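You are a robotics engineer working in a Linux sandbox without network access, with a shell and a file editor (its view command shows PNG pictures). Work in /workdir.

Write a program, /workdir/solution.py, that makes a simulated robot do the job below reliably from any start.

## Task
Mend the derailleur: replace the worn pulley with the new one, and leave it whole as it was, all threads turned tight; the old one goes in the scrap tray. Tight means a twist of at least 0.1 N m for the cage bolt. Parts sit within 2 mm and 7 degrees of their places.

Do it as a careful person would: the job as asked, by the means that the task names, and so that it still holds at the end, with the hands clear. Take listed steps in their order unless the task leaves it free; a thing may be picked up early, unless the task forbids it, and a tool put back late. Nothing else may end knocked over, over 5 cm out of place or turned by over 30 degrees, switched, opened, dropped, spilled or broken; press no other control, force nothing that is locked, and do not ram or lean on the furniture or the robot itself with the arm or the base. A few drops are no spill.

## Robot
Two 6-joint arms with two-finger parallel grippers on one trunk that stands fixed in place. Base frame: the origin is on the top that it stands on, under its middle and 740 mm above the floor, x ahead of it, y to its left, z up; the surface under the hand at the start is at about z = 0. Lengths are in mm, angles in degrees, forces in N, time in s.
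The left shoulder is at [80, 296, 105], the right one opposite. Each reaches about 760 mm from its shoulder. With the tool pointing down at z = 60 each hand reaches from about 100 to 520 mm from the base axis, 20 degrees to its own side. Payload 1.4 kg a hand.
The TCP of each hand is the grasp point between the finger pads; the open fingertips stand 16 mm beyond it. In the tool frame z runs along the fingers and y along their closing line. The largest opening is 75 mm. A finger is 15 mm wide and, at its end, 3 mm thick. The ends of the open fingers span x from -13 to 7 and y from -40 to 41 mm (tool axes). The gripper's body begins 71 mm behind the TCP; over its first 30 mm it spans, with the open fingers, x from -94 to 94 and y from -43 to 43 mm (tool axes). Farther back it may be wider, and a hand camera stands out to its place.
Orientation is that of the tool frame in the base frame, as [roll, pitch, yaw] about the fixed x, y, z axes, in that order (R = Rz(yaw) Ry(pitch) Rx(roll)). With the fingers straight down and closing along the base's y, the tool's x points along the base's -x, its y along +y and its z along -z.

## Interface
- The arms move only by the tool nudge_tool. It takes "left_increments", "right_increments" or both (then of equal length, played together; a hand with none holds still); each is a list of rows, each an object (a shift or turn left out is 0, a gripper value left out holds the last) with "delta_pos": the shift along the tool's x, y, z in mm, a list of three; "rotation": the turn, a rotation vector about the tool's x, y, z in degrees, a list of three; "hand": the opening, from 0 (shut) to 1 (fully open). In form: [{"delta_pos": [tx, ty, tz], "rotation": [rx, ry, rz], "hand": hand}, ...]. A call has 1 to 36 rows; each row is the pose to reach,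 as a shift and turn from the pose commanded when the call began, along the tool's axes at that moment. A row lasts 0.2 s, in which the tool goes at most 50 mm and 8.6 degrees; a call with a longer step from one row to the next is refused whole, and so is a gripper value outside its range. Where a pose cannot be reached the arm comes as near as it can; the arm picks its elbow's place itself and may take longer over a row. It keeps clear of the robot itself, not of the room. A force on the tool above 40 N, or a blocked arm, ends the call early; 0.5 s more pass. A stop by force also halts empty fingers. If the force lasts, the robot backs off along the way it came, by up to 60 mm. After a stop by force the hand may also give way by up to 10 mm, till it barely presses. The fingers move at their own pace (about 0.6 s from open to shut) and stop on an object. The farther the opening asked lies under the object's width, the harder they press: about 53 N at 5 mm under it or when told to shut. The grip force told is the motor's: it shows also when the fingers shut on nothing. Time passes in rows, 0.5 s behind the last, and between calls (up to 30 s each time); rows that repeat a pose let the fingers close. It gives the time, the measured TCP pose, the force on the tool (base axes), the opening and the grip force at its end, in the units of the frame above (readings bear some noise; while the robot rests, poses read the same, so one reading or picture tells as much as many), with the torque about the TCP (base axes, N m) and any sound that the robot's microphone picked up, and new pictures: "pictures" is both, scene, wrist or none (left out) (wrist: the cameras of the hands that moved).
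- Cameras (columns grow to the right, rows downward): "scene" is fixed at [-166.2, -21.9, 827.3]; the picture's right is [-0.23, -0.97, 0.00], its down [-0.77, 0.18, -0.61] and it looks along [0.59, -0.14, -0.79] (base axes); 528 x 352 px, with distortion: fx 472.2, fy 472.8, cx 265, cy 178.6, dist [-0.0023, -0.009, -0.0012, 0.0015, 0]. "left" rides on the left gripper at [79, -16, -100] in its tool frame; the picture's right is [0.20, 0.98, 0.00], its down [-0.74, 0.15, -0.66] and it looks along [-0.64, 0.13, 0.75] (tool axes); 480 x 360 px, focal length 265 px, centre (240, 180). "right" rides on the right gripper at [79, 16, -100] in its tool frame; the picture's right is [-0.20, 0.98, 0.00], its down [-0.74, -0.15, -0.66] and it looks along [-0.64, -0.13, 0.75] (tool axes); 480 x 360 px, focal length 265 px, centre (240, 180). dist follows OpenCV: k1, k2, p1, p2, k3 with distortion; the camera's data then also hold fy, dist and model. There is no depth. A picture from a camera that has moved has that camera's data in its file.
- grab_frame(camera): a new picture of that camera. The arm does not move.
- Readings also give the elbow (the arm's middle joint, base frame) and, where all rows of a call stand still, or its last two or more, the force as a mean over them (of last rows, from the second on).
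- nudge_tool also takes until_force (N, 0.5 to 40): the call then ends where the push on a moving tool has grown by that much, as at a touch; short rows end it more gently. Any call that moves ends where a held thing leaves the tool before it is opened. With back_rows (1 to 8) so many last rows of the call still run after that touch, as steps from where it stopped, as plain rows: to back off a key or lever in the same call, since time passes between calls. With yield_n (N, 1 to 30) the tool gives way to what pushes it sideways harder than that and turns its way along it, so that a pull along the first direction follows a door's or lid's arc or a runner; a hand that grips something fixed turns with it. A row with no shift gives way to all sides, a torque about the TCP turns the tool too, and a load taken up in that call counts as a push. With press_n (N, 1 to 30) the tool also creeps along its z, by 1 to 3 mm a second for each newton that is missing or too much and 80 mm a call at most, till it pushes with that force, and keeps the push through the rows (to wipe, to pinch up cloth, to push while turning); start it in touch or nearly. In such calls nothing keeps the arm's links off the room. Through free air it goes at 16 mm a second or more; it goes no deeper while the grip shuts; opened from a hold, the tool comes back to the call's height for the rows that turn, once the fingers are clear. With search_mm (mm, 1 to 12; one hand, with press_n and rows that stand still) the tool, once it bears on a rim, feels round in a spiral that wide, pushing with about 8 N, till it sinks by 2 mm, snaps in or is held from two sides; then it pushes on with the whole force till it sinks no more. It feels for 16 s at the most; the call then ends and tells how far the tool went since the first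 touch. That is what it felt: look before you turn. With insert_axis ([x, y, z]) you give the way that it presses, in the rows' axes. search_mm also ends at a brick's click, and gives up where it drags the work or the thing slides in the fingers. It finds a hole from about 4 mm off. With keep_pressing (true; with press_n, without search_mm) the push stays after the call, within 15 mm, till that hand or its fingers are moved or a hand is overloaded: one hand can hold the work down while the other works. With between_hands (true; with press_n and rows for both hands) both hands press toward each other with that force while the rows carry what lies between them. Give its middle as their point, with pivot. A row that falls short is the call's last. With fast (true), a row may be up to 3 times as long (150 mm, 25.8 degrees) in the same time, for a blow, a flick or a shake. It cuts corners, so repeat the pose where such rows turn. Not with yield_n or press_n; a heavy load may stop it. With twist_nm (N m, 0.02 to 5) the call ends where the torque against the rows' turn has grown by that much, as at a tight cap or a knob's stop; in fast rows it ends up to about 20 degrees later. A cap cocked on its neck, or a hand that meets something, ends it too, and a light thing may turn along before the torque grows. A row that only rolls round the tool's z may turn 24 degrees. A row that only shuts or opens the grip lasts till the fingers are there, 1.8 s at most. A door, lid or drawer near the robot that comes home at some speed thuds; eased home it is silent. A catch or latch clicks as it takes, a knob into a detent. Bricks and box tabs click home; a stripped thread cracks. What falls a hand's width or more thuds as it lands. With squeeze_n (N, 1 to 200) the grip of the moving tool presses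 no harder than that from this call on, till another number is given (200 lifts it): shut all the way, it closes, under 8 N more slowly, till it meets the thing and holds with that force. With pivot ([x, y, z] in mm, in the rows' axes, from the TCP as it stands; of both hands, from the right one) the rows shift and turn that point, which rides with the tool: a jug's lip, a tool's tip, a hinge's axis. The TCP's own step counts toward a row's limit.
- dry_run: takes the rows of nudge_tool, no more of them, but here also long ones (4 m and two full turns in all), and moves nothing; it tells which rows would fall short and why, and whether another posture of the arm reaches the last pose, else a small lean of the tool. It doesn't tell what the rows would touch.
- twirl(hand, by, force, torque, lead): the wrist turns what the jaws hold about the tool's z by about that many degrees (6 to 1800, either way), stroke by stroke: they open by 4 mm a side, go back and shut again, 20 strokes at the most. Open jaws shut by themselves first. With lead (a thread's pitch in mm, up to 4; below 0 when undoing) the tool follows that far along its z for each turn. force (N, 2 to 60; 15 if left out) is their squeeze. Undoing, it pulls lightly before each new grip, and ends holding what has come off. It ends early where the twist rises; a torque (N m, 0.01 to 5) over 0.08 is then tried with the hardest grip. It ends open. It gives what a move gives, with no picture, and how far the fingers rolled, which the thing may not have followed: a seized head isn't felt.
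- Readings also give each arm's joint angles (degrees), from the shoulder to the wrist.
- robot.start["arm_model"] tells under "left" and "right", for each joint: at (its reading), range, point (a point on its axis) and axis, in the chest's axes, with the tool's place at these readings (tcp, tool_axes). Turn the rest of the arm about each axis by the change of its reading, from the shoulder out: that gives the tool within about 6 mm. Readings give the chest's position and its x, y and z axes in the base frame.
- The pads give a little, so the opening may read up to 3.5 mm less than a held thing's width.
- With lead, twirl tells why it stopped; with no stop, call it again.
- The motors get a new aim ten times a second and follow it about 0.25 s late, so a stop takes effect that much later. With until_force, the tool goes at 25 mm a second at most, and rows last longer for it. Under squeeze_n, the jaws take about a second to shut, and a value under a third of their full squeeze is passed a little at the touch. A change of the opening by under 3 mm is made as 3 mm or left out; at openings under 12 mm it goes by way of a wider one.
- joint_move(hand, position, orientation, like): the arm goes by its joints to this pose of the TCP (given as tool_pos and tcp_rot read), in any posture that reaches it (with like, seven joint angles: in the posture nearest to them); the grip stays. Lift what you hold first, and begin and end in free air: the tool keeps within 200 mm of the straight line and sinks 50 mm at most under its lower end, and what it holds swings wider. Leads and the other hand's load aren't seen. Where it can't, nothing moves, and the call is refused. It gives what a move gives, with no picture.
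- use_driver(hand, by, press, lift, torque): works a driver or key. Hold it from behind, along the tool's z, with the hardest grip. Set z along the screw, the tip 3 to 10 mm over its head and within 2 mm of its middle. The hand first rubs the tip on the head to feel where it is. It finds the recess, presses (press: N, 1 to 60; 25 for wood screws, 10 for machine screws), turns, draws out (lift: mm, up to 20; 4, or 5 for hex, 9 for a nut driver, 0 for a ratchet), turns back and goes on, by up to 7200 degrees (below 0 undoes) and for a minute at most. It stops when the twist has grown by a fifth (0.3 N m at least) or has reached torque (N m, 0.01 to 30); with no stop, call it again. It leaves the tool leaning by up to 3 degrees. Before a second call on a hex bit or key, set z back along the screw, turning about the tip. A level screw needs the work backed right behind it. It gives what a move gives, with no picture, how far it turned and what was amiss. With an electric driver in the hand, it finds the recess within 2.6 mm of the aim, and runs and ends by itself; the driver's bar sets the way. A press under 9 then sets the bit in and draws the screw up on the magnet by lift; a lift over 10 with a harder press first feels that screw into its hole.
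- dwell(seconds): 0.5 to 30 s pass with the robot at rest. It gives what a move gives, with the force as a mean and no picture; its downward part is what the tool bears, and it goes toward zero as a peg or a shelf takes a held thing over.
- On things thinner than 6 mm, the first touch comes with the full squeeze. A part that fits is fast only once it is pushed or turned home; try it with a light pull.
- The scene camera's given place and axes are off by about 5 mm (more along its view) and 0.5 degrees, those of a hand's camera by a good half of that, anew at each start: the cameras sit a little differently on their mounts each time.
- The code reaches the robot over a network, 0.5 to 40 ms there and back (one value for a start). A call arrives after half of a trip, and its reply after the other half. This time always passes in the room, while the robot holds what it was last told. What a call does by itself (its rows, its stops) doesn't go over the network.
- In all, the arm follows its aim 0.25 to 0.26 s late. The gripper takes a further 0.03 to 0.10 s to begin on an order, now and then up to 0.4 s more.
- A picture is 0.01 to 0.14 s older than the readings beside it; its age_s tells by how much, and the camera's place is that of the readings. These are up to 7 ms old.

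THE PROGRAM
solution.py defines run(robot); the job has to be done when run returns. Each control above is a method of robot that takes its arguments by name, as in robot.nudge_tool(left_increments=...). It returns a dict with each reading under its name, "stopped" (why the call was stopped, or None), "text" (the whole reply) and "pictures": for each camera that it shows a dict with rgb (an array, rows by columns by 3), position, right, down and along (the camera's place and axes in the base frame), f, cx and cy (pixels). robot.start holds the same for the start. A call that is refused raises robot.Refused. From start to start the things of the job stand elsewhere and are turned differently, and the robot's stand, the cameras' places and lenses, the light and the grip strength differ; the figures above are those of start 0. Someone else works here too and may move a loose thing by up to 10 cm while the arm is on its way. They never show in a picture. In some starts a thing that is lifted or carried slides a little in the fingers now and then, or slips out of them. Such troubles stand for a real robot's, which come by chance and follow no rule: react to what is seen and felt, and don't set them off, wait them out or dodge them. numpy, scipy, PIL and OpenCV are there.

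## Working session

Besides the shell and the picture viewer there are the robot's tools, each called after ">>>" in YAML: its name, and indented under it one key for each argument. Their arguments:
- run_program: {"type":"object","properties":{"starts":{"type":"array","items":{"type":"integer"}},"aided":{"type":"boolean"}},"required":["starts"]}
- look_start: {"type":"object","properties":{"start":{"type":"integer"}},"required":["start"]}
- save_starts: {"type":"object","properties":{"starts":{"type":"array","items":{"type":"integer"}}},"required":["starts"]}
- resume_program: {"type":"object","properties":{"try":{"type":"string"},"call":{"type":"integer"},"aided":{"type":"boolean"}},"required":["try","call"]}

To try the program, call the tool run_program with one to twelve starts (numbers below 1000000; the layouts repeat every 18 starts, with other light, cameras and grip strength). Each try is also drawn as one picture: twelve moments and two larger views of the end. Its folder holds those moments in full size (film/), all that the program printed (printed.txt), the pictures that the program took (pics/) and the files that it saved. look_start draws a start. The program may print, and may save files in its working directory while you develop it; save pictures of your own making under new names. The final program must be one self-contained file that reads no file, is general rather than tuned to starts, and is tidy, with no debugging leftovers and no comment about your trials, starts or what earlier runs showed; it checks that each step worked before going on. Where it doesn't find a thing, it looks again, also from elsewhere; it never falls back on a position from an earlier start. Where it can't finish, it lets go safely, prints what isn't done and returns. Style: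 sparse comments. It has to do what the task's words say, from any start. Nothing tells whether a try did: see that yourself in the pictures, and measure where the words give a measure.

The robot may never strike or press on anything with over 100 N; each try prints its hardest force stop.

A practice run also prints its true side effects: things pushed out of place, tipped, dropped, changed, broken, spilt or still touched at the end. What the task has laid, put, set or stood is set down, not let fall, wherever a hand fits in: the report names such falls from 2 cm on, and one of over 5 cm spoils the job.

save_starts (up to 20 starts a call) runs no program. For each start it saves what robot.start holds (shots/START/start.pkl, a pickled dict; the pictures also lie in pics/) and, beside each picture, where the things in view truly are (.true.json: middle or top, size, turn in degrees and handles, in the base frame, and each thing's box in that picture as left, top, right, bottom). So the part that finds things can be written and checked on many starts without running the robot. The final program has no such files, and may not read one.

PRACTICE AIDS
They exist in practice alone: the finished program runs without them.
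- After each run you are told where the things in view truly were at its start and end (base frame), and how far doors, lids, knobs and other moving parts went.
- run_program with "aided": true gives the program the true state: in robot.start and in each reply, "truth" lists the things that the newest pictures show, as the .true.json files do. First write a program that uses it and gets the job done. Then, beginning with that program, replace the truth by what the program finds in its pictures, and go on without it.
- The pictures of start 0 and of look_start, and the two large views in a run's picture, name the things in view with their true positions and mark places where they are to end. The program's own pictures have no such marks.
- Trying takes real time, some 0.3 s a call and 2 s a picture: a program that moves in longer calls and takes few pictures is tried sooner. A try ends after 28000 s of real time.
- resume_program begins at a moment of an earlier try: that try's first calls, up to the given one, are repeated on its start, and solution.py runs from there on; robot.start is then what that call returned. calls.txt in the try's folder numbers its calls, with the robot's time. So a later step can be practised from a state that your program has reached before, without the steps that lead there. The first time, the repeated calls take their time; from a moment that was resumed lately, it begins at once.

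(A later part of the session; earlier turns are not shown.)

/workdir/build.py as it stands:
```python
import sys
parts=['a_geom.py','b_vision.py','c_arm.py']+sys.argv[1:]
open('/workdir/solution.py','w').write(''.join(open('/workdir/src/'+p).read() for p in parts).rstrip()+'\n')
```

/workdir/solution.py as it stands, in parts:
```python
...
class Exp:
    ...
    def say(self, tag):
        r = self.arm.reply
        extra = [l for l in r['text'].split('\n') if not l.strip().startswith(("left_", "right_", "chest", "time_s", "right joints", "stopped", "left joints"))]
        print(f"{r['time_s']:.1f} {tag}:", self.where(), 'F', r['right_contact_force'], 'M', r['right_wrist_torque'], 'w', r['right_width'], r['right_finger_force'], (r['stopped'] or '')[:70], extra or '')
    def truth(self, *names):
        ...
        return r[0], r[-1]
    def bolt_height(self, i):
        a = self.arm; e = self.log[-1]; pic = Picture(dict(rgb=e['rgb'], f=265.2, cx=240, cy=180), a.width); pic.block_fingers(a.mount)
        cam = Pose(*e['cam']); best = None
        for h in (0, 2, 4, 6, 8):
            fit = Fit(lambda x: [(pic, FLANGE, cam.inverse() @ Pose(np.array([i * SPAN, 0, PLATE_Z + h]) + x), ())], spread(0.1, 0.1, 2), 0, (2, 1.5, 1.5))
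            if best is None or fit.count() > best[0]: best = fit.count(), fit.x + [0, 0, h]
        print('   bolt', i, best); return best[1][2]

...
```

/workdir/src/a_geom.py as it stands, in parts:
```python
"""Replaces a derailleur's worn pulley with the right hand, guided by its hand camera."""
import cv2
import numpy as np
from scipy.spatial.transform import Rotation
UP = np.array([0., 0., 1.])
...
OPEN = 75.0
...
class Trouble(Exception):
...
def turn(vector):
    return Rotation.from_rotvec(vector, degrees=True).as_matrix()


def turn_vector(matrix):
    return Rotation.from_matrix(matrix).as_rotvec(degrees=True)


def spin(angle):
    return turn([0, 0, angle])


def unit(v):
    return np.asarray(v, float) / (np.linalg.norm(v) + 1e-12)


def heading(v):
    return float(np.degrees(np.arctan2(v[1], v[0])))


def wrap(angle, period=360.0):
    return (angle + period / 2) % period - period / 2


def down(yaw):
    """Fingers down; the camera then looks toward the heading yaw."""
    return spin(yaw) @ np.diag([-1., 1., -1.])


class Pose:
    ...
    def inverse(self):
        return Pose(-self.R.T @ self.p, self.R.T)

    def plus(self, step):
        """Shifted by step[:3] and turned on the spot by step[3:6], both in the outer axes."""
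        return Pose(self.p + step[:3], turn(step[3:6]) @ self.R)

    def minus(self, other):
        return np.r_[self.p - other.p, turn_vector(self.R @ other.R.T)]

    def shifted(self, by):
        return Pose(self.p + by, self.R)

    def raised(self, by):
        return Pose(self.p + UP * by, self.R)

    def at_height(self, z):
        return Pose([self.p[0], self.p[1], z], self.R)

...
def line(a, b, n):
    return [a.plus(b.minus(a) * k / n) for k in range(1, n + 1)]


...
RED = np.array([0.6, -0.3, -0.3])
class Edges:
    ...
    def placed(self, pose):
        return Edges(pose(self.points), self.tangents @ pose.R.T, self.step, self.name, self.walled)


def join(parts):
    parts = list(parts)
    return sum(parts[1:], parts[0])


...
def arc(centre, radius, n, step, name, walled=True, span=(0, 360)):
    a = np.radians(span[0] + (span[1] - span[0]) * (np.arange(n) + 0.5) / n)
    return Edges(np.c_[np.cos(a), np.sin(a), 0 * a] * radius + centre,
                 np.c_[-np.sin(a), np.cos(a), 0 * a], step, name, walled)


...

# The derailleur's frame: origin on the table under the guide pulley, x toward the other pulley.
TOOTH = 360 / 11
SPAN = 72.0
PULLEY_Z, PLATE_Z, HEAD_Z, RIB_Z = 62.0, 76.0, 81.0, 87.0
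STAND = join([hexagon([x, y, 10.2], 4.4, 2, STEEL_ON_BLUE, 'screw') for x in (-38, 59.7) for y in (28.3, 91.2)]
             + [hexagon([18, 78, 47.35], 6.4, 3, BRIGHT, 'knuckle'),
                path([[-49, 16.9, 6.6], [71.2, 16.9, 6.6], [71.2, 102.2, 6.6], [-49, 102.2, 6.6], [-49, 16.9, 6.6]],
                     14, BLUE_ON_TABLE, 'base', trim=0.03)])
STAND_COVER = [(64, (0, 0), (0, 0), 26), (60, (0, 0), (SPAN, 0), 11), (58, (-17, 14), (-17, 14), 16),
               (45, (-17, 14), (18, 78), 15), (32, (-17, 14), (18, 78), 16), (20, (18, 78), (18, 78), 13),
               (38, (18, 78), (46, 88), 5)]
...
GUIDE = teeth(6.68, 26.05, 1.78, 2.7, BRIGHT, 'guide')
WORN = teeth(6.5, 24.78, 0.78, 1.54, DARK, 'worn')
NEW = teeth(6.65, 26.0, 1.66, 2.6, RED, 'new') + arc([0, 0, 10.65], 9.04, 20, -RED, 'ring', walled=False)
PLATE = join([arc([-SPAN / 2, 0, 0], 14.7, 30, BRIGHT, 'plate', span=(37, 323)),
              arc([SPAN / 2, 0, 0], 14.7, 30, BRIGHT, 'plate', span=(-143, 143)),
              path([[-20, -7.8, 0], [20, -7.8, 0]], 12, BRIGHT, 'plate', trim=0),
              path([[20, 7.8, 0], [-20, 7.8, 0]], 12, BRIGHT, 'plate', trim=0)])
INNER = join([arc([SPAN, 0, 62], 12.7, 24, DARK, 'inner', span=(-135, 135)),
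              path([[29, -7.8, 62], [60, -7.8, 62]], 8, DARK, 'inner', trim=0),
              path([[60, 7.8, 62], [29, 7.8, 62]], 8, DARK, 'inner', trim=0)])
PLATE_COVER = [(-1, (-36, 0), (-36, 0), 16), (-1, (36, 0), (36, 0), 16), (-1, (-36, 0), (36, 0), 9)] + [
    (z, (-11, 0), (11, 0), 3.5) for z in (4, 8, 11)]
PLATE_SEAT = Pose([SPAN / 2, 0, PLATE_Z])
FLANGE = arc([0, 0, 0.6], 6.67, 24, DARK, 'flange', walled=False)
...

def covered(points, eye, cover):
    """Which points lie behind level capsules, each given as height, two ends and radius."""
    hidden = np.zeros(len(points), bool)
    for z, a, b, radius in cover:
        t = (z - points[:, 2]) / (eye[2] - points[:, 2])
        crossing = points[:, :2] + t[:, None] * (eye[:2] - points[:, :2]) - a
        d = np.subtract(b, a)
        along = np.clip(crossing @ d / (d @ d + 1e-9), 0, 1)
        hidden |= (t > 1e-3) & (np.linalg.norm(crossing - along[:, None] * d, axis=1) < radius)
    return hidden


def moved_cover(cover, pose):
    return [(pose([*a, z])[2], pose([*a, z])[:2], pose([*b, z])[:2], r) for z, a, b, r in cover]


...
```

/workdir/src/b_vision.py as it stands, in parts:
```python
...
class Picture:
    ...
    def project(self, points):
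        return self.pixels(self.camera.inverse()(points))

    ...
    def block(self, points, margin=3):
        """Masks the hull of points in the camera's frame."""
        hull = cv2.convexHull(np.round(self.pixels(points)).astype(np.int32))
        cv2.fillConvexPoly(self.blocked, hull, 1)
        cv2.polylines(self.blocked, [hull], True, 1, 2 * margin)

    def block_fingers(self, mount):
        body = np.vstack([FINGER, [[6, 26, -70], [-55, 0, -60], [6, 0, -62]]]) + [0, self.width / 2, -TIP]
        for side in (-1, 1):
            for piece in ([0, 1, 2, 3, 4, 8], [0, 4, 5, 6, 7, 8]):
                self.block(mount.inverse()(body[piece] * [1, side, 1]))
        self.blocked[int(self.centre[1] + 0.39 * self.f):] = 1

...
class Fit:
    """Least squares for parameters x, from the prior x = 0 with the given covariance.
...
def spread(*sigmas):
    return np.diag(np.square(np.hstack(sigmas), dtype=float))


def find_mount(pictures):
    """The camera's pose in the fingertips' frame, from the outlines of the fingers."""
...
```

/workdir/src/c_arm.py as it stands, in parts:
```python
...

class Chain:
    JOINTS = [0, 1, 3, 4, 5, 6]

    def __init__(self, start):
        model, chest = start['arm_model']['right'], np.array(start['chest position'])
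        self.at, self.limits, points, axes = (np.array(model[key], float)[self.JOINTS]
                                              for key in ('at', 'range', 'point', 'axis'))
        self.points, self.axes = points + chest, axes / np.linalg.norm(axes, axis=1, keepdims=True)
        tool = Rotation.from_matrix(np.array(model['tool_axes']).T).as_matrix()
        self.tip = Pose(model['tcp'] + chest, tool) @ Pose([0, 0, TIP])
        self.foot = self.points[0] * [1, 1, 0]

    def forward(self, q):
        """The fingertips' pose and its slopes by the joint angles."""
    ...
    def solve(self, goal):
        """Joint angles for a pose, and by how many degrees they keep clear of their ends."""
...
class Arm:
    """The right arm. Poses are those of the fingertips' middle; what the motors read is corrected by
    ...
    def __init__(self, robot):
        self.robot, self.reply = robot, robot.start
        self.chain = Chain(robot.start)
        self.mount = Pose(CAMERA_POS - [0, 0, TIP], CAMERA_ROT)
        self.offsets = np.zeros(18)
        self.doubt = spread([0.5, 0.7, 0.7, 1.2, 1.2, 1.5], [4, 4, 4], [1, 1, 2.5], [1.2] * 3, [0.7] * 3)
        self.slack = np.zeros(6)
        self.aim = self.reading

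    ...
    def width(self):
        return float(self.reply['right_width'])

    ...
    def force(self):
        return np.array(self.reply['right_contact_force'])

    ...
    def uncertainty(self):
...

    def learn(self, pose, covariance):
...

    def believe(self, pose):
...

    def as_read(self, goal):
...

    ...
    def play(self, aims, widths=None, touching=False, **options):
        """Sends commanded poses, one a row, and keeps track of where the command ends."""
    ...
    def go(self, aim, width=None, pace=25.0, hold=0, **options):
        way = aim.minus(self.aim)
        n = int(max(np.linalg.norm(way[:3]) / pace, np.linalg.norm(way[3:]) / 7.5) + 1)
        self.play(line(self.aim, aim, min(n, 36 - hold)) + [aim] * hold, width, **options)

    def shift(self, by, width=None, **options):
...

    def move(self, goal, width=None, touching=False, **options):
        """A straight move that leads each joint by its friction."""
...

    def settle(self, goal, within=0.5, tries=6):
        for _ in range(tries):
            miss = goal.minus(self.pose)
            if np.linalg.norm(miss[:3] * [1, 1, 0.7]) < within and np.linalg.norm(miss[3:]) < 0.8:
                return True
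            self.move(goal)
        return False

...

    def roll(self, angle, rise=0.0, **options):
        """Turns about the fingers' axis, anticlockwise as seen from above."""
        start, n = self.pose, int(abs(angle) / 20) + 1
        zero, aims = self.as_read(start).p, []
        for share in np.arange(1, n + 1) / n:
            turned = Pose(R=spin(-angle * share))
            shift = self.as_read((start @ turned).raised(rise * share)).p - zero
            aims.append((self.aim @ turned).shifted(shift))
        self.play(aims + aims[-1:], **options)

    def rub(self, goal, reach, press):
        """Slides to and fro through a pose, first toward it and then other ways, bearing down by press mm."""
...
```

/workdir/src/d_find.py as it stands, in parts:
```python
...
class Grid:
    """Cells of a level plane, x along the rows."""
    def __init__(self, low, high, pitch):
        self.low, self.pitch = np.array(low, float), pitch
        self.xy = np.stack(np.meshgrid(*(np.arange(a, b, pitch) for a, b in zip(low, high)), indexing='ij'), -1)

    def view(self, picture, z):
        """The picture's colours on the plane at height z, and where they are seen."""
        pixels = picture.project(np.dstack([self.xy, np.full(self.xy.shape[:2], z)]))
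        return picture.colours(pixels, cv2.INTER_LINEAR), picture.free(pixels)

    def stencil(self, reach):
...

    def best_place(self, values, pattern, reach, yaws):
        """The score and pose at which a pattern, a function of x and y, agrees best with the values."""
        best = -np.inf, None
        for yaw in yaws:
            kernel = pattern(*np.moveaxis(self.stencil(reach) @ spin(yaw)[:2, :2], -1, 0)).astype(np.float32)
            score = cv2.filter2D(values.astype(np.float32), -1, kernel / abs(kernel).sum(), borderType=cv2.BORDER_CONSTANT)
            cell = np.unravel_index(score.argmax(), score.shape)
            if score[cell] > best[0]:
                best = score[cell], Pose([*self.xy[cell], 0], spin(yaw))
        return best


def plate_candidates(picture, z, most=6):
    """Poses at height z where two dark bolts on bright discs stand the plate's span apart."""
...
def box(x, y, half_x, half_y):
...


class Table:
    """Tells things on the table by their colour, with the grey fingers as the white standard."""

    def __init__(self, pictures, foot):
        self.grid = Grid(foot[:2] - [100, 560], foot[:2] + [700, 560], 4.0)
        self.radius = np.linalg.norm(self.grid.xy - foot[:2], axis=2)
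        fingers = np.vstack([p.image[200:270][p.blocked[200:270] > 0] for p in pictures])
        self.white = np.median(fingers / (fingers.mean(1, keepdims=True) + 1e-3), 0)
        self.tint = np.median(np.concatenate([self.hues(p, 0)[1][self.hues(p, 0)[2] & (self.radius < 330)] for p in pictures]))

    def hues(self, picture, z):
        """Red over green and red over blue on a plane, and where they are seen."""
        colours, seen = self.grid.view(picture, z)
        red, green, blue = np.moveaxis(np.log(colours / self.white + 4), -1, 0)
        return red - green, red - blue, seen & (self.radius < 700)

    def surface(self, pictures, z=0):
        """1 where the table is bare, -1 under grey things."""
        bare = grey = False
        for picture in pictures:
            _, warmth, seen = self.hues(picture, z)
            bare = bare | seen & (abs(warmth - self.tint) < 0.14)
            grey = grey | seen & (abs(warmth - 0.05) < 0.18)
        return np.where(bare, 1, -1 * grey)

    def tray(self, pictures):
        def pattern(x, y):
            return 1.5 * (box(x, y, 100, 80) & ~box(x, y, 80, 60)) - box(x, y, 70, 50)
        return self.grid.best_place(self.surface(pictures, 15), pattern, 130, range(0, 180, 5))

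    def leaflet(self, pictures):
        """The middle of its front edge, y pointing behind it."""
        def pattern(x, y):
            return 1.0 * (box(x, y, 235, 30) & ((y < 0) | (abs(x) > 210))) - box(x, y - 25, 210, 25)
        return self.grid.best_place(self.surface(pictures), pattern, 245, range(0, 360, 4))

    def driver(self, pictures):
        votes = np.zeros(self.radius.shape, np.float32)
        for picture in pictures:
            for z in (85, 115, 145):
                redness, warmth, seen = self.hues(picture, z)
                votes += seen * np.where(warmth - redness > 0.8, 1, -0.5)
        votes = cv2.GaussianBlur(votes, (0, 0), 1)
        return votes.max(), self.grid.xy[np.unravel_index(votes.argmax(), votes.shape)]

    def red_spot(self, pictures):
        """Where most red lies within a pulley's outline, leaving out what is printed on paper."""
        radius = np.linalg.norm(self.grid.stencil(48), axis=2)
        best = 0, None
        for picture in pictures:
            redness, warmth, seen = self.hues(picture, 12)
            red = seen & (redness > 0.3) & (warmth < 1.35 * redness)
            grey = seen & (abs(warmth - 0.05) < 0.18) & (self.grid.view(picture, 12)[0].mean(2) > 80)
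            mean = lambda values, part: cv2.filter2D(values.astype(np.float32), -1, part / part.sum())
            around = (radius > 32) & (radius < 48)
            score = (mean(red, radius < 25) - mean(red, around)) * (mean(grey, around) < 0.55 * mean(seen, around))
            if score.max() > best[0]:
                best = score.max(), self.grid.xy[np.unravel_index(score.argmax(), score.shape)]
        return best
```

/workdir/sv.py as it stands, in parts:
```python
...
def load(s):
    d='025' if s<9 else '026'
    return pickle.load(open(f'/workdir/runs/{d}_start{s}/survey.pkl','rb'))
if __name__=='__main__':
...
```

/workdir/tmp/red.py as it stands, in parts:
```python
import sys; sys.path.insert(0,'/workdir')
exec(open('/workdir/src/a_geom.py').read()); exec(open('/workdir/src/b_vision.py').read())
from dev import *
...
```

View /workdir/tmp/m.png

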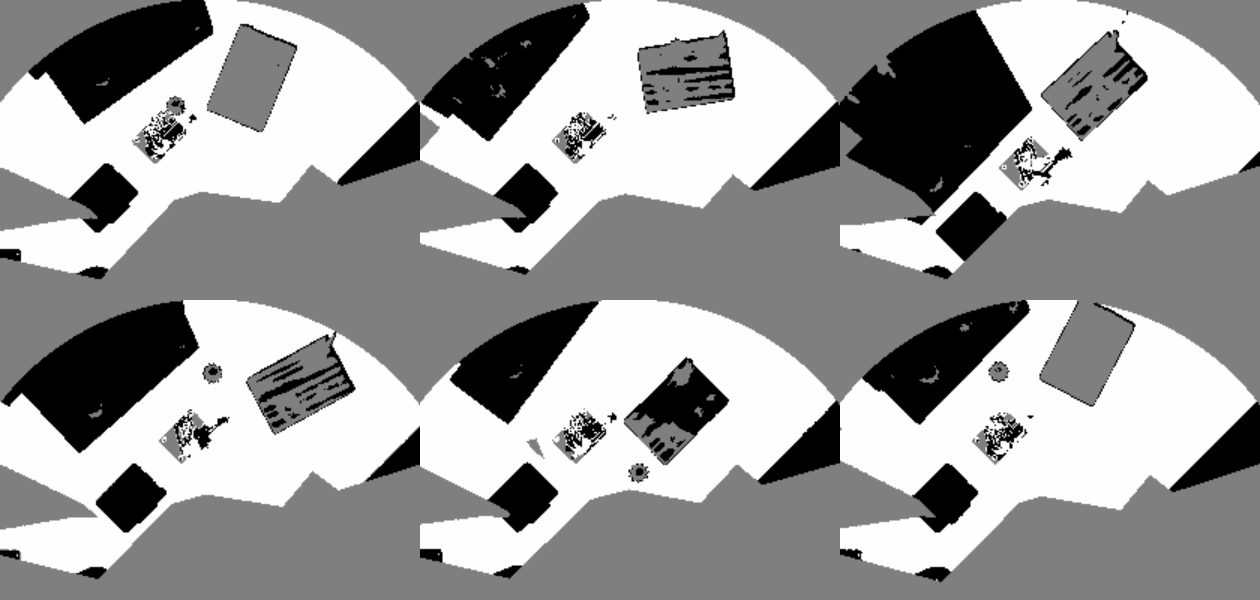

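```bash
cd /workdir; python3 - <<'EOF'
import re
p='src/d_find.py'; s=open(p).read()
s=s[:s.index('class Table:')]+'''class Table:
    """Tells things on the table by their colour, with the grey fingers as the white standard."""

    def __init__(self, pictures, foot):
        self.grid = Grid(foot[:2] - [100, 560], foot[:2] + [700, 560], 4.0)
        self.radius = np.linalg.norm(self.grid.xy - foot[:2], axis=2)
        fingers = np.vstack([picture.image[200:270][picture.blocked[200:270] > 0] for picture in pictures])
        self.white = np.median(fingers / (fingers.mean(1, keepdims=True) + 1e-3), 0)
        views = [self.hues(picture, 0) for picture in pictures]
        self.tint = np.median(np.hstack([warmth[seen & (self.radius < 330)] for _, warmth, seen in views]))

    def hues(self, picture, z):
        """Red over green and red over blue on a plane, and where they are seen."""
        colours, seen = self.grid.view(picture, z)
        red, green, blue = np.moveaxis(np.log(colours / self.white + 4), -1, 0)
        return red - green, red - blue, seen & (self.radius < 700)

    def surface(self, pictures, z=0):
        """1 where the table is bare, -1 under grey things."""
        bare = grey = False
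        for picture in pictures:
            _, warmth, seen = self.hues(picture, z)
            bare = bare | seen & (abs(warmth - self.tint) < 0.14)
            grey = grey | seen & (abs(warmth - 0.05) < 0.18)
        return np.where(bare, 1, -1 * grey)

    def tray(self, pictures):
        def pattern(x, y):
            return 1.5 * (box(x, y, 100, 80) & ~box(x, y, 80, 60)) - box(x, y, 70, 50)
        score, pose = self.grid.best_place(self.surface(pictures, 15), pattern, 130, range(0, 180, 5))
        return pose if score > 0.45 else None

    def leaflet(self, pictures):
        """The middle of its front edge, with y pointing behind it."""
        def pattern(x, y):
            return 1.0 * (box(x, y, 235, 30) & ((y < 0) | (abs(x) > 210))) - box(x, y - 25, 210, 25)
        score, pose = self.grid.best_place(self.surface(pictures), pattern, 245, range(0, 360, 4))
        return pose if score > 0.65 else None

    def driver(self, pictures):
        votes = np.zeros(self.radius.shape, np.float32)
        for picture in pictures:
            for z in (85, 115, 145):
                redness, warmth, seen = self.hues(picture, z)
                votes += seen * np.where(warmth - redness > 0.8, 1, -0.5)
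        score, place = self.grid.peak(cv2.GaussianBlur(votes, (0, 0), 1))
        return place if score > 1.5 else None

    def red_spot(self, pictures, leaflet, z=12):
        """Where most red lies within a pulley's outline, leaving out the leaflet's print."""
        radius = np.linalg.norm(self.grid.stencil(48), axis=2)
        disc, around = radius < 25, (radius > 32) & (radius < 48)
        score = np.zeros(self.radius.shape)
        for picture in pictures:
            redness, warmth, seen = self.hues(picture, z)
            red = seen & (redness > 0.3) & (warmth < 1.35 * redness)
            if leaflet:
                red &= ~behind_leaflet(leaflet.inverse()(self.grid.points(z)), leaflet.inverse()(picture.camera.p))
            score = np.maximum(score, cv2.filter2D(np.float32(red), -1, disc / disc.sum() - around / around.sum()))
        score, place = self.grid.peak(score)
        return place if score > 0.15 else None


def behind_leaflet(points, eye):
    depth, lead = points @ LEAFLET_FACE, eye @ LEAFLET_FACE
    x = eye[0] + (points[..., 0] - eye[0]) * lead / np.maximum(lead - depth, 1)
    return (depth < 0) & (abs(x) < LEAFLET_SIZE[0] / 2 + 15)
'''
s=s.replace('''        pixels = picture.project(np.dstack([self.xy, np.full(self.xy.shape[:2], z)]))
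''','''        pixels = picture.project(self.points(z))
''').replace('''    def view(self, picture, z):''','''    def points(self, z):
        return np.dstack([self.xy, np.full(self.xy.shape[:2], z)])

    def view(self, picture, z):''').replace('''    def best_place(''','''    def peak(self, values):
        return values.max(), self.xy[np.unravel_index(values.argmax(), values.shape)]

    def best_place(''').replace('''            score = cv2.filter2D(values.astype(np.float32), -1, kernel / abs(kernel).sum(), borderType=cv2.BORDER_CONSTANT)
            cell = np.unravel_index(score.argmax(), score.shape)
            if score[cell] > best[0]:
                best = score[cell], Pose([*self.xy[cell], 0], spin(yaw))
''','''            score, place = self.peak(cv2.filter2D(np.float32(values), -1, kernel / abs(kernel).sum(),
                                                  borderType=cv2.BORDER_CONSTANT))
            if score > best[0]:
                best = score, Pose([*place, 0], spin(yaw))
''').replace("self.low, self.pitch = np.array(low, float), pitch","self.pitch = pitch")
open(p,'w').write(s)

p='src/a_geom.py'; s=open(p).read()
s=s.replace('''

def covered(''','''# Upright columns, each given as height, two ends and radius.
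STAND_SOLIDS = [(73, (0, 0), (0, 0), 26.5), (76, (0, 0), (SPAN, 0), 13), (59, (-17, 14), (-17, 14), 17),
                (48, (-17, 14), (18, 78), 17), (43, (18, 78), (48, 89), 7), (43, (18, 78), (14, 104), 7)]
LEAFLET_SIZE, LEAFLET_FACE = (420, 265), unit([0, -2, 1])


def off_line(points, a, b):
    """Level distances from a segment."""
    d, points = np.subtract(b, a), points[..., :2] - a
    along = np.clip(points @ d / (d @ d + 1e-9), 0, 1)
    return np.linalg.norm(points - along[..., None] * d, axis=-1)


def covered(''').replace('''        crossing = points[:, :2] + t[:, None] * (eye[:2] - points[:, :2]) - a
        d = np.subtract(b, a)
        along = np.clip(crossing @ d / (d @ d + 1e-9), 0, 1)
        hidden |= (t > 1e-3) & (np.linalg.norm(crossing - along[:, None] * d, axis=1) < radius)
''','''        hidden |= (t > 1e-3) & (off_line(points + t[:, None] * (eye - points), a, b) < radius)
''')
s+='''

def hand_points(width):
    """Points on fingers, body and camera, in the fingertips' frame."""
    sections = (0, 7, 3), (13, 18, 5), (27, 30, 8), (40, 41, 13), (53, 52, 19), (66, 94, 24)
    fingers = [[x, side * (width / 2 + y), -back] for back, far, thick in sections
               for x in np.linspace(-far, 6.5, 2 + far // 16) for side in (-1, 1) for y in (0, thick)]
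    body = [[x, y, -back] for x in range(-94, 11, 26) for y in (-43, -15, 15, 43) for back in (87, 117)]
    camera = [[x, y, -back] for x in (40, 72, 102) for y in (0, 32) for back in (108, 141)]
    return np.array(fingers + body + camera, float)
'''
open(p,'w').write(s)

p='src/c_arm.py'; s=open(p).read()
s=s.replace("[4, 4, 4], [1, 1, 2.5], [1.2] * 3","[10, 10, 5], [1, 1, 4], [1.2] * 3")
s=s.replace('''    def settle(self''','''    def travel(self, goal, width=None, pace=25.0):
        """A move through free air in which the joints turn evenly."""
        self.slack = np.zeros(6)
        a, b = (self.chain.solve(pose)[0] for pose in (self.aim, self.as_read(goal)))
        way = [self.chain.forward(q)[0] for q in np.linspace(a, b, 9)]
        n = int(8 * max(strides(q.minus(p), pace) for p, q in zip(way, way[1:]))) + 1
        aims = [self.chain.forward(q)[0] for q in np.linspace(a, b, n + 1)[1:]]
        for k in range(0, n, 36):
            self.play(aims[k:k + 36], width)
            if self.reply['stopped']:
                break

    def settle(self''')
s=s.replace('''        way = aim.minus(self.aim)
        n = int(max(np.linalg.norm(way[:3]) / pace, np.linalg.norm(way[3:]) / 7.5) + 1)
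''','''        n = int(strides(aim.minus(self.aim), pace)) + 1
''')
s=s.replace('''class Chain:''','''def strides(way, pace):
    return max(np.linalg.norm(way[:3]) / pace, np.linalg.norm(way[3:]) / 7.5)


class Chain:''')
s=s.replace('''    def roll(self, angle, rise=0.0, **options):
        """Turns about the fingers' axis, anticlockwise as seen from above."""
        start, n = self.pose, int(abs(angle) / 20) + 1
''','''    def roll(self, angle, rise=0.0, pace=20.0, **options):
        """Turns about the fingers' axis, anticlockwise as seen from above."""
        start, n = self.pose, min(35, int(abs(angle) / pace) + 1)
''')
open(p,'w').write(s)
EOF
cat > src/e_job.py <<'EOF'


# ---------------------------------------------------------------- looking and moving about

NEAR_VIEWS = [(h, 225, 150, 0) for h in (55, 27, 0, -27)]
FAR_VIEWS = [(h, 330, 210, 20) for h in (-26, -9, 8, 25)]
MORE_VIEWS = [(h, 280, 150, 5) for h in (45, 15, -15, -45)] + [(h, 160, 155, 0) for h in (-35, 0, 35)]
POST = Pose([SPAN, 0, PULLEY_Z])
HIGH = 105.0


def spun(pose, angles):
    return [pose @ Pose(R=spin(angle)) for angle in angles]


def level(pose):
    return Pose(pose.p, spin(heading(pose.R[:, 0])))


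def fit_part(picture, edges, guesses, sigmas, search=0):
    """The pose of a part that agrees best with a picture, or None."""
    found = []
    for guess in guesses:
        fit = Fit(lambda x: [(picture, edges, picture.camera.inverse() @ guess.plus(x), ())], spread(*sigmas), search)
        found.append((fit.count(), fit.share(), guess.plus(fit.x)))
    count, share, pose = max(found, key=lambda entry: entry[0])
    return pose if count >= 22 and share > 0.5 else None


class Bench:
    """What the hand knows of its surroundings, and how it gets about in them."""

    def __init__(self, robot):
        self.arm = Arm(robot)
        self.frame = self.table = self.bare = self.leaflet = self.tray = None
        self.columns = []
        self.on_post, self.plate_on = 'worn', True
        self.load = self.held = None

    def outline(self):
        edges, cover = STAND + GUIDE.placed(Pose([0, 0, PULLEY_Z], spin(180))), list(STAND_COVER)
        if self.on_post:
            cover.append((64, (SPAN, 0), (SPAN, 0), 25))
        else:
            edges += INNER
        if self.on_post == 'worn':
            edges += WORN.placed(POST @ Pose(R=spin(180)))
        if self.plate_on:
            edges += PLATE.placed(PLATE_SEAT)
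            cover += moved_cover(PLATE_COVER, PLATE_SEAT) + [(HEAD_Z, (x, 0), (x, 0), 4.3) for x in (0, SPAN)]
        return edges, cover

    def picture(self):
        picture = self.arm.picture()
        return picture.without(self.arm.mount.inverse()(self.held(self.load.points))) if self.load else picture

    def look(self, search=4):
        """Takes a picture and corrects the hand's pose by the derailleur, if enough of that shows."""
        arm, picture = self.arm, self.picture()
        edges, cover = self.outline()
        arm.slack = np.zeros(6)
        prior = arm.pose
        fit = Fit(lambda x: [(picture, edges, (prior.plus(x) @ arm.mount).inverse() @ self.frame, cover)],
                  4 * arm.uncertainty(), search, (5, 4, 3, 2, 1.5, 1.5) if search > 8 else (3, 2, 1.5, 1.5))
        if fit.count() > 30 and fit.share() > 0.5:
            if fit.count() > 50:
                arm.learn(prior.plus(fit.x), 4 * fit.covariance)
            arm.believe(prior.plus(fit.x))
        picture.camera = arm.pose @ arm.mount
        return picture

    def servo(self, goal):
        self.arm.move(goal)
        self.arm.settle(goal)
        return self.look()

    def at(self, x, y, z, yaw):
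        return self.frame @ Pose([x, y, z], down(yaw))

    def outlook(self, bearing, radius, z, lean=0):
        return Pose(self.arm.chain.foot + spin(bearing) @ [radius, 0, z], spin(bearing) @ turn([0, -lean, 0]) @ down(0))

    def outward(self):
        """The heading, in the derailleur's frame, that points away from the arm's foot."""
        return heading(self.frame.R.T @ (self.frame(PLATE_SEAT.p) - self.arm.chain.foot))

    def travel(self, goal, width=None):
        self.arm.travel(goal, width, 15 if self.load else 25)
        if self.arm.reply['stopped']:
            raise Trouble('the hand was stopped on its way: ' + self.arm.reply['stopped'])

    def views(self, outlooks):
        for outlook in outlooks:
            self.travel(self.outlook(*outlook), None if self.load else OPEN)
            yield self.look(8) if self.frame else self.picture()

    def calibrate_camera(self):
        arm = self.arm
        pictures = [Picture(arm.robot.start['pictures']['right'], arm.width)]
        for width in (20, 40, 10):
            self.travel(self.outlook(width - 15, 290, 140), width)
            arm.fingers(width)
            pictures.append(Picture(arm.robot.grab_frame(camera='right')['pictures']['right'], arm.width))
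            arm.mount, share = find_mount(pictures)
            if share > 0.7:
                return
        raise Trouble("the fingers can't be made out in the hand's camera")

    def find_derailleur(self):
        edges, cover = self.outline()
        for picture in chain([self.picture()], self.views([(10, 225, 150)] + MORE_VIEWS[:4] + NEAR_VIEWS)):
            for plate in plate_candidates(picture, PLATE_Z):
                for guess in spun(plate, (0, 180)):
                    view = picture.camera.inverse()
                    fit = Fit(lambda x: [(picture, edges, view @ guess.plus(x) @ PLATE_SEAT.inverse(), cover)],
                              spread([2, 2, 6], [3, 3, 2]), 0, (6, 5, 4, 3, 2, 1.5))
                    if fit.count() > 80 and fit.share() > 0.6:
                        seen = guess.plus(fit.x)
                        self.frame = level(seen).at_height(PLATE_Z) @ PLATE_SEAT.inverse()
                        self.arm.learn(self.frame @ PLATE_SEAT @ seen.inverse() @ self.arm.pose, spread([2] * 3, [1] * 3))
                        return
        raise Trouble("the derailleur wasn't found")

    def calibrate_arm(self):
        out = self.outward()
        for ahead, yaw, lean in ((0, 0, 0), (10, -55, 0), (0, 0, 22), (10, 40, 0), (20, 80, 0)):
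            tips = self.frame @ PLATE_SEAT @ Pose([0, 0, HIGH + 5 - PLATE_Z], spin(out + yaw))
            self.travel(tips @ Pose([ahead, 0, 0], turn([0, -lean, 0]) @ down(0)), 45)
            self.look(12)

    def survey(self):
        pictures = list(self.views(NEAR_VIEWS + FAR_VIEWS))
        self.table = Table(pictures, self.arm.chain.foot)
        self.bare = self.table.surface(pictures) > 0
        self.leaflet, self.tray = self.table.leaflet(pictures), self.table.tray(pictures)
        driver = self.table.driver(pictures)
        self.columns = [] if driver is None else [(157, driver, driver, 22)]
        return pictures

    def gap(self, points):
        """The least distance of points from the things that stand up from the table."""
        solids = STAND_SOLIDS + [(73, (SPAN, 0), (SPAN, 0), 26)] * bool(self.on_post) \
            + [(RIB_Z, (0, 0), (SPAN, 0), 15)] * self.plate_on
        gaps = [np.maximum(off_line(points, a, b) - radius, points[:, 2] - top).min()
                for top, a, b, radius in moved_cover(solids, self.frame) + self.columns]
        if self.leaflet:
            local = self.leaflet.inverse()(points)
            outside = abs(local[:, 0]) - LEAFLET_SIZE[0] / 2, local[:, 2] - LEAFLET_SIZE[1], local @ LEAFLET_FACE
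            gaps.append(np.max(outside, 0).min() - 10)
        return min(gaps)

    def backed(self, goal, by):
        """Drawn back along the fingers, and leant outward about the goal as far as it takes to be reached."""
        across = spin(heading(goal.p - self.arm.chain.foot))[:, 1]
        for lean in range(0, 48, 4):
            pose = Pose(goal.p, turn(-lean * across) @ goal.R) @ Pose([0, 0, -by])
            if self.arm.room(pose) > 3:
                break
        return pose

    def way_to(self, goal):
        """From a gate high over the table by way of a perch down to the goal."""
        perch, foot = self.backed(goal, 115), self.arm.chain.foot
        radius = min(300, np.linalg.norm((perch.p - foot)[:2]))
        gate = Pose(self.outlook(heading(perch.p - foot), radius, 125).p, down(heading(-perch.R[:, 0])))
        return [gate, perch, self.backed(goal, 45), goal]

    def plan(self, options, width):
        """Of options given as pose and cost, the way to the best that can be reached."""
        hand, roomy = hand_points(width), 14
        points = np.vstack([hand, self.held(self.load.points)]) if self.load else hand
        rim = arc([0, 0, 0], 24, 12, RED, 'rim').points
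        cover = moved_cover(self.outline()[1], self.frame)
        ranked = []
        for goal, cost in options:
            hidden = covered(goal.p + rim, (goal @ Pose([0, 0, -25]) @ self.arm.mount).p, cover).mean()
            cost += 8 * hidden + abs(wrap(heading(-goal.R[:, 0]) - heading(goal.p - self.arm.chain.foot))) / 60
            if goal(hand[hand[:, 2] < -60])[:, 2].min() > 35:
                ranked.append((min(self.gap(goal(points)), roomy) - cost, cost, goal))
        best, chosen = -np.inf, None
        for bound, cost, goal in sorted(ranked, key=lambda entry: -entry[0]):
            if bound > best and self.arm.room(goal) > 3:
                way = self.way_to(goal)
                gap = min(self.gap(pose(points)) for a, b in zip(way, way[1:]) for pose in line(a, b, 5))
                if gap > 1 and min(gap, roomy) - cost > best and min(map(self.arm.room, way)) > 1:
                    best, chosen = min(gap, roomy) - cost, way
        return chosen

    def go_to_perch(self, way, width=None):
        gate, perch = way[:2]
        if np.linalg.norm(self.arm.pose.p - perch.p) > 60:
            self.leave()
            self.travel(gate, width)
        self.travel(perch, width)

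    def leave(self):
        """Draws the hand back and up to where it can travel freely."""
        arm = self.arm
        if arm.pose.p[2] < HIGH - 5:
            start = arm.pose
            for by in (45, 115):
                if arm.pose.p[2] < HIGH - 5:
                    arm.move(self.backed(start, min(by, (HIGH + 5 - start.p[2]) / abs(start.R[2, 2]))), pace=12)
        away = arm.pose.p - arm.chain.foot
        if np.linalg.norm(away[:2]) > 370 or arm.pose.tilt > 10 and arm.pose.p[2] < 150:
            place = self.outlook(heading(away), min(300, np.linalg.norm(away[:2])), 125).p
            self.travel(Pose(place, down(heading(-arm.pose.R[:, 0]))))

    def free_spot(self, near, radius):
        """A bare patch of table, within easy reach and just looked at."""
        grid = self.table.grid
        for _ in range(4):
            room = cv2.distanceTransform(np.uint8(self.bare), cv2.DIST_L2, 5) * grid.pitch
            for _, a, b, r in moved_cover(STAND_SOLIDS + [(73, (SPAN, 0), (SPAN, 0), 26)], self.frame):
                room = np.minimum(room, off_line(grid.xy, a, b) - r)
            usable = (room > radius + 15) & (self.table.radius > 200) & (self.table.radius < 380)
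            if not usable.any():
                break
            spot = grid.peak(np.where(usable, -np.linalg.norm(grid.xy - near[:2], axis=2), -1e6))[1]
            away = spot - self.arm.chain.foot[:2]
            self.leave()
            picture, = self.views([(heading(away), min(300, np.linalg.norm(away) + 10), 140)])
            patch = self.table.hues(picture, 0)[2] & (np.linalg.norm(grid.xy - spot, axis=2) < radius + 5)
            taken = patch & (self.table.surface([picture]) <= 0)
            if taken.sum() < 12:
                return Pose([*spot, 0])
            self.bare &= ~taken
        raise Trouble('there is no free patch of table')
EOF
cat > src/f_job.py <<'EOF'


# ---------------------------------------------------------------- the job

DISC_Z, HUB_WIDTH, RIB_WIDTH = 6.65, 22.3, 4.0
PITCH, THREAD, TIGHT = 0.8, 5.0, 0.1


def hub_grip(pulley, yaw, lean):
    """The fingers astride the hub with their lowest corner on the disc."""
    side = np.sign(lean)
    corner = [-side * (6.2 - 3.5 * min(1, abs(lean) / 20)), 0, DISC_Z]
    return Pose(pulley.p, pulley.R @ spin(yaw)) @ Pose(corner, turn([0, -lean, 0]) @ down(0)) @ Pose([-6.2 * side, 0, 0])


class Job(Bench):
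    def __init__(self, robot):
        super().__init__(robot)
        self.new = self.parked = None

    def steps(self):
        return [('finding the parts', self.find_parts),
                ('undoing the first cage bolt', lambda: self.undo(0)),
                ('undoing the second cage bolt', lambda: self.undo(SPAN)),
                ('taking the cage plate off', self.remove_plate),
                ('scrapping the worn pulley', self.scrap_worn),
                ('fitting the new pulley', self.fit_new),
                ('putting the cage plate back', self.return_plate),
                ('running the second cage bolt in', lambda: self.run_in(SPAN)),
                ('running the first cage bolt in', lambda: self.run_in(0)),
                ('tightening the first cage bolt', lambda: self.tighten(0)),
                ('tightening the second cage bolt', lambda: self.tighten(SPAN)),
                ('checking the derailleur', self.inspect)]

    def find_parts(self):
        self.calibrate_camera()
        self.find_derailleur()
        self.calibrate_arm()
        self.new = self.search_new(self.survey())

    # ------------------------------------------------------------ holding things

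    def grip(self, width):
        self.arm.fingers(0, squeeze_n=40)
        return abs(self.arm.width - width) < 1.6

    def check_load(self, sigmas):
        """Measures anew how the load sits in the fingers."""
        arm = self.arm
        picture = arm.picture()
        pose = fit_part(picture, self.load, [arm.pose @ self.held], sigmas, 4)
        if pose is None:
            raise Trouble('the part is not seen in the fingers')
        self.held = arm.pose.inverse() @ pose

    def release(self, width):
        self.arm.fingers(width)
        self.load = self.held = None

    def set_down(self, way, width):
        arm, goal = self.arm, way[-1]
        self.go_to_perch(way)
        arm.move(way[2], pace=12)
        arm.move(goal.raised(10), pace=8)
        arm.move(goal.raised(-5), pace=2, touching=True)
        pose = arm.pose @ self.held
        self.release(width)
        arm.shift(UP * 14, pace=4)
        return pose

    # ------------------------------------------------------------ the pulleys

    def search_new(self, pictures=()):
        spot = self.table.red_spot(pictures, self.leaflet)
        more = self.views(NEAR_VIEWS + FAR_VIEWS + MORE_VIEWS)
        while spot is None:
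            picture = next(more, None)
            if picture is None:
                raise Trouble("the new pulley wasn't found")
            spot = self.table.red_spot([picture], self.leaflet)
        return Pose([*spot, 5])

    def plan_hub_grip(self, pulley):
        options = [(hub_grip(pulley, yaw, lean), 5 * (lean != 0) + abs(lean) / 4)
                   for yaw in range(0, 360, 15) for lean in (0, 8, 15, 20, 25, 30, 35, 40, -15, -30)]
        way = self.plan(options, 36)
        if way is None:
            raise Trouble("the hand can't get at the pulley")
        return way

    def examine_new(self):
        """The new pulley's pose, however it lies, as seen from the perch; None if it isn't there."""
        self.go_to_perch(self.plan_hub_grip(self.new), 60)
        picture = self.picture()
        spot = self.table.red_spot([picture], self.leaflet)
        if spot is None:
            return None
        tilts = [np.zeros(3)] + [spin(way) @ [25, 0, 0] for way in range(0, 360, 60)]
        guesses = [Pose([*spot, 12], turn(tilt) @ spin(k * TOOTH / 4)) @ Pose([0, 0, -DISC_Z]) for tilt in tilts for k in range(4)]
        pose = fit_part(picture, NEW, guesses, ([6, 6, 8], [10, 10, 5]), 8)
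        if pose is None:
            self.new = Pose([*spot, 5])
        return pose

    def pick_pulley(self, edges, pose, goal):
        """Closes in on a pulley, following it in pictures, and grips its hub; goal is the hand's pose on it."""
        arm, grip = self.arm, pose.inverse() @ goal
        for back, sigma in ((45, 4), (12, 2), (5, 1)):
            goal = pose @ grip
            stage = self.backed(goal, back) if back > 20 else goal.shifted(pose.R[:, 2] * back)
            arm.move(stage, 60 if back > 20 else 36, pace=15)
            arm.settle(stage, 0.8 if back > 20 else 0.5, 3)
            seen = fit_part(self.picture(), edges, [pose], ([sigma] * 3, [sigma, sigma, 3]), 3 * sigma)
            if seen is None:
                return False
            pose = seen
        goal, normal = pose @ grip, pose.R[:, 2]
        arm.settle(goal.shifted(3 * normal), 0.6, 3)
        arm.move(goal.shifted(-4 * normal), pace=2, touching=True)
        arm.shift(2.5 * normal, touching=True)
        if not self.grip(HUB_WIDTH):
            arm.fingers(36)
            return False
        self.load, self.held = edges, grip.inverse()
        return True

    def take_new(self):
        """Ends with the new pulley held square; one that can't be gripped so is first laid down nearby."""
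        arm, spot = self.arm, None
        for _ in range(8):
            pose = self.examine_new()
            if pose is None:
                self.leave()
                self.new = self.search_new([self.picture()])
                continue
            self.new = pose = level(pose) if pose.tilt < 5 else pose
            way = self.plan_hub_grip(pose)
            square = (pose.inverse() @ way[-1]).tilt < 1
            if not square and spot is None:
                spot = self.free_spot(self.frame(POST.p), 35)
            self.go_to_perch(way, 60)
            if not self.pick_pulley(NEW, pose, way[-1]):
                self.leave()
                continue
            arm.shift(pose.R[:, 2] * 16, pace=3, touching=True)
            self.check_load(([1.5] * 3, [2 if square else 6] * 3))
            self.leave()
            if square:
                return
            options = [(place @ self.held.inverse(), 0) for place in spun(spot, range(0, 360, 15))]
            self.new = level(self.set_down(self.plan(options, 36), 36))
        raise Trouble("the new pulley couldn't be picked up")

    def scrap_worn(self):
        arm, pose = self.arm, self.frame @ POST @ Pose(R=spin(180))
        goal = hub_grip(pose, self.outward() - 200, 0)
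        for _ in range(3):
            self.leave()
            self.travel(goal.at_height(HIGH), 36)
            self.look(8)
            for height in (14, 5):
                self.servo(goal.raised(height))
            arm.settle(goal.raised(3), 0.6, 3)
            arm.move(goal.raised(-4), pace=2, touching=True)
            arm.shift(2.5 * UP, touching=True)
            if self.grip(HUB_WIDTH):
                break
            arm.fingers(36)
        else:
            raise Trouble("the worn pulley couldn't be gripped")
        self.load, self.held, self.on_post = WORN, goal.inverse() @ pose, None
        arm.shift(UP * 22, pace=2, touching=True)
        self.check_load(([1.5] * 3, [2, 2, 8]))
        self.leave()
        way = self.way_to_tray()
        pose = self.set_down(way, 36)
        arm.move(way[2], 60)
        if fit_part(self.picture(), WORN, spun(pose, (0, 11, 22)), ([4] * 3, [3, 3, 6]), 10) is None:
            raise Trouble('the worn pulley is not seen in the tray')

    def way_to_tray(self):
        more = self.views(NEAR_VIEWS + MORE_VIEWS)
        for _ in range(14):
            if self.tray is None:
                picture = next(more, None)
                self.tray = picture and self.table.tray([picture])
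                continue
            places = spun(self.tray.raised(4), range(0, 360, 15))
            way = self.plan([(place @ self.held.inverse(), 0) for place in places], 36)
            if way is None:
                break
            self.go_to_perch(way)
            before, self.tray = self.tray, self.table.tray([self.picture()])
            if self.tray and np.linalg.norm(self.tray.p - before.p) < 12:
                return way
        raise Trouble("the scrap tray wasn't found within reach")

    def fit_new(self):
        arm = self.arm
        self.take_new()
        self.travel(self.at(SPAN, 0, HIGH, self.outward()))
        self.look(8)
        for _ in range(5):
            self.check_load(([1] * 3, [1.5] * 3))
            goal = Pose(self.frame(POST.p), level(arm.pose @ self.held).R) @ self.held.inverse()
            self.servo(goal.raised(19))
            self.servo(goal.raised(17))
            if self.slide_home(goal, 17, 8, 9):
                break
            arm.move(goal.raised(22), pace=2, touching=True)
        else:
            raise Trouble("the new pulley won't go onto its post")
        pose = self.frame @ POST @ Pose(R=self.frame.R.T @ level(arm.pose @ self.held).R)
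        self.release(36)
        self.on_post = 'new'
        arm.move(goal.raised(20), 60, pace=5)
        seen = fit_part(self.look(), NEW, [pose], ([2] * 3, [3, 3, 6]), 4)
        if seen is None or np.linalg.norm(seen.p - pose.p) > 2.5:
            raise Trouble('the new pulley is not seen home on its post')

    def slide_home(self, goal, start, probe, caught):
        """Lowers the load from start mm over its seat; where it is caught on a rim, it is rubbed about."""
        arm = self.arm
        arm.settle(goal.raised(start), 0.4)
        arm.move(goal.raised(probe), pace=1.5, touching=True)
        for reach in (2.5, 3.5, 5):
            height = arm.pose.p[2] - goal.p[2]
            if height < caught:
                break
            arm.rub(goal.raised(height), reach, 3)
        arm.move(goal.raised(-3), pace=1.5, touching=True)
        return arm.pose.p[2] - goal.p[2] < 1.5

    # ------------------------------------------------------------ the plate

    def rib_grips(self, plate):
        return [end @ Pose([0, 0, 2], down(0)) for end in spun(plate, (0, 180))]

    def remove_plate(self):
        arm, seat = self.arm, self.frame @ PLATE_SEAT
        spot = self.free_spot(seat.p, 52)
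        goal = max(self.rib_grips(seat), key=lambda pose: -abs(arm.chain.solve(pose)[0][5]))
        self.travel(goal.at_height(HIGH), 14)
        self.look(8)
        self.servo(goal.raised(12))
        arm.move(goal, pace=4)
        arm.settle(goal, 0.4)
        if not self.grip(RIB_WIDTH):
            raise Trouble("the cage plate couldn't be gripped")
        self.load, self.held, self.plate_on = PLATE, arm.pose.inverse() @ seat, False
        arm.shift(UP * 20, pace=2, touching=True)
        self.check_load(([1] * 3, [0.5, 1.5, 0.5]))
        self.leave()
        places = spun(Pose(spot.raised(3).p, seat.R), range(0, 360, 15))
        way = self.plan([(place @ self.held.inverse(), abs(wrap(15 * k)) / 60) for k, place in enumerate(places)], 14)
        self.parked = level(self.set_down(way, 14))
        self.bare &= np.linalg.norm(self.table.grid.xy - self.parked.p[:2], axis=2) > 52

    def return_plate(self):
        arm, seat, pose = self.arm, self.frame @ PLATE_SEAT, self.parked
        way = self.plan([(grip, 0) for grip in self.rib_grips(pose)], 14)
        grip = pose.inverse() @ way[-1]
        self.go_to_perch(way, 40)
        for back, sigma in ((45, 4), (14, 2)):
            arm.move((pose @ grip).raised(back), 40 if back > 20 else 14, pace=15)
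            arm.settle((pose @ grip).raised(back), 0.7, 3)
            pose = fit_part(self.picture(), PLATE, [pose], ([sigma] * 3, [1, 1, sigma]), 3 * sigma)
            if pose is None:
                raise Trouble("the cage plate isn't where it was laid")
        arm.move(pose @ grip, pace=4)
        arm.settle(pose @ grip, 0.4)
        if not self.grip(RIB_WIDTH):
            raise Trouble("the cage plate couldn't be gripped")
        self.load, self.held = PLATE, arm.pose.inverse() @ pose
        arm.shift(UP * 20, pace=2, touching=True)
        self.leave()
        self.travel((seat @ self.held.inverse()).at_height(HIGH))
        self.look(8)
        for _ in range(4):
            self.check_load(([1, 1, 0.5], [0.5, 1.5, 0.5]))
            goal = seat @ self.held.inverse()
            self.servo(goal.raised(13))
            self.servo(goal.raised(11))
            arm.settle(goal.raised(11), 0.4)
            arm.move(goal.raised(4.5), pace=1.5)
            if self.slide_home(goal, 4.5, -3, 1):
                break
            arm.move(goal.raised(18), pace=2, touching=True)
        else:
            raise Trouble("the cage plate won't go onto its posts")
        self.release(14)
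        arm.shift(UP * 22, pace=5)
        self.travel(self.at(SPAN / 2, 0, HIGH, 90 * np.sign(wrap(self.outward()))), 60)
        self.plate_on = True
        seen = fit_part(self.look(), PLATE, [seat], ([2] * 3, [1, 2, 2]), 4)
        if seen is None or np.linalg.norm(seen.p - seat.p) > 2:
            raise Trouble('the cage plate is not seen on its seat')

    # ------------------------------------------------------------ the bolts

    def wrist_range(self, x):
        out = self.outward()
        ends = [next(yaw for yaw in np.arange(out + 130 * way, out, -4 * way) if self.arm.room(self.at(x, 0, 80, yaw)) > 8)
                for way in (-1, 1)]
        return ends

    def bolt_height(self, picture, x):
        """How far a bolt's flange stands over the plate, or None."""
        view, found = picture.camera.inverse() @ self.frame, []
        for guess in (0, 2, 4, 6, 8):
            fit = Fit(lambda d: [(picture, FLANGE, view @ Pose(d + [x, 0, PLATE_Z + guess]), ())],
                      spread(0.1, 0.1, 2), 0, (2, 1.5, 1.5))
            found.append((fit.count(), guess + fit.x[2]))
        count, height = max(found)
        return height if count >= 6 else None

    def come_to_bolt(self, x, yaw):
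        self.leave()
        self.travel(self.at(x, 0, HIGH, yaw), 21)
        self.look(8)
        return self.bolt_height(self.servo(self.at(x, 0, 88, yaw)), x)

    def grip_flange(self, x, yaw, height, hard):
        """A hard grip is made with the tips bearing on the plate, lest they ride up over the flange."""
        arm = self.arm
        goal = self.at(x, 0, PLATE_Z + max(1.8 if hard else 1.3, height - 0.5), yaw)
        arm.move(goal)
        arm.settle(goal, 0.5 if hard else 0.7, 4)
        if hard:
            arm.move(goal.raised(-8), pace=2, touching=True)
        arm.fingers(0, squeeze_n=200 if hard else 30)

    def turn_back(self, x, yaw):
        """Lets go of a bolt, rolls back to yaw and tells the bolt's height."""
        arm = self.arm
        arm.fingers(21)
        arm.lag = np.zeros(6)
        arm.shift(UP * 4)
        now, goal = (arm.chain.solve(pose)[0][5] for pose in (arm.reading, arm.as_read(self.at(x, 0, 80, yaw))))
        arm.roll(now - goal)
        return self.bolt_height(self.look(), x)

    def undo(self, x):
        low, high = self.wrist_range(x)
        rise = PITCH * (high - low) / 360
        self.come_to_bolt(x, low)
        height, free = 0.0, 0
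        for stroke in range(24):
            self.grip_flange(x, low, height, hard=height < 0.4)
            self.arm.roll(high - low, rise, pace=20 if height > 0.4 else 8, touching=True)
            height = blend(min(THREAD, height + rise), self.turn_back(x, low))
            free += height > THREAD - 0.45
            if free >= 3 and stroke * rise > THREAD:
                return
        raise Trouble("the bolt won't come undone")

    def run_in(self, x):
        low, high = self.wrist_range(x)
        sink = PITCH * (high - low) / 360
        height = blend(THREAD, self.come_to_bolt(x, high))
        for _ in range(24):
            hard = height < 1.0
            self.grip_flange(x, high, height, hard)
            if hard:
                self.arm.roll(low - high, -sink, pace=8, touching=True, twist_nm=0.06)
            else:
                self.arm.roll(low - high, -sink, touching=True)
            stopped = self.arm.cut_short
            height = blend(max(0, height - sink), self.turn_back(x, high))
            if hard and stopped and height < 0.6:
                return
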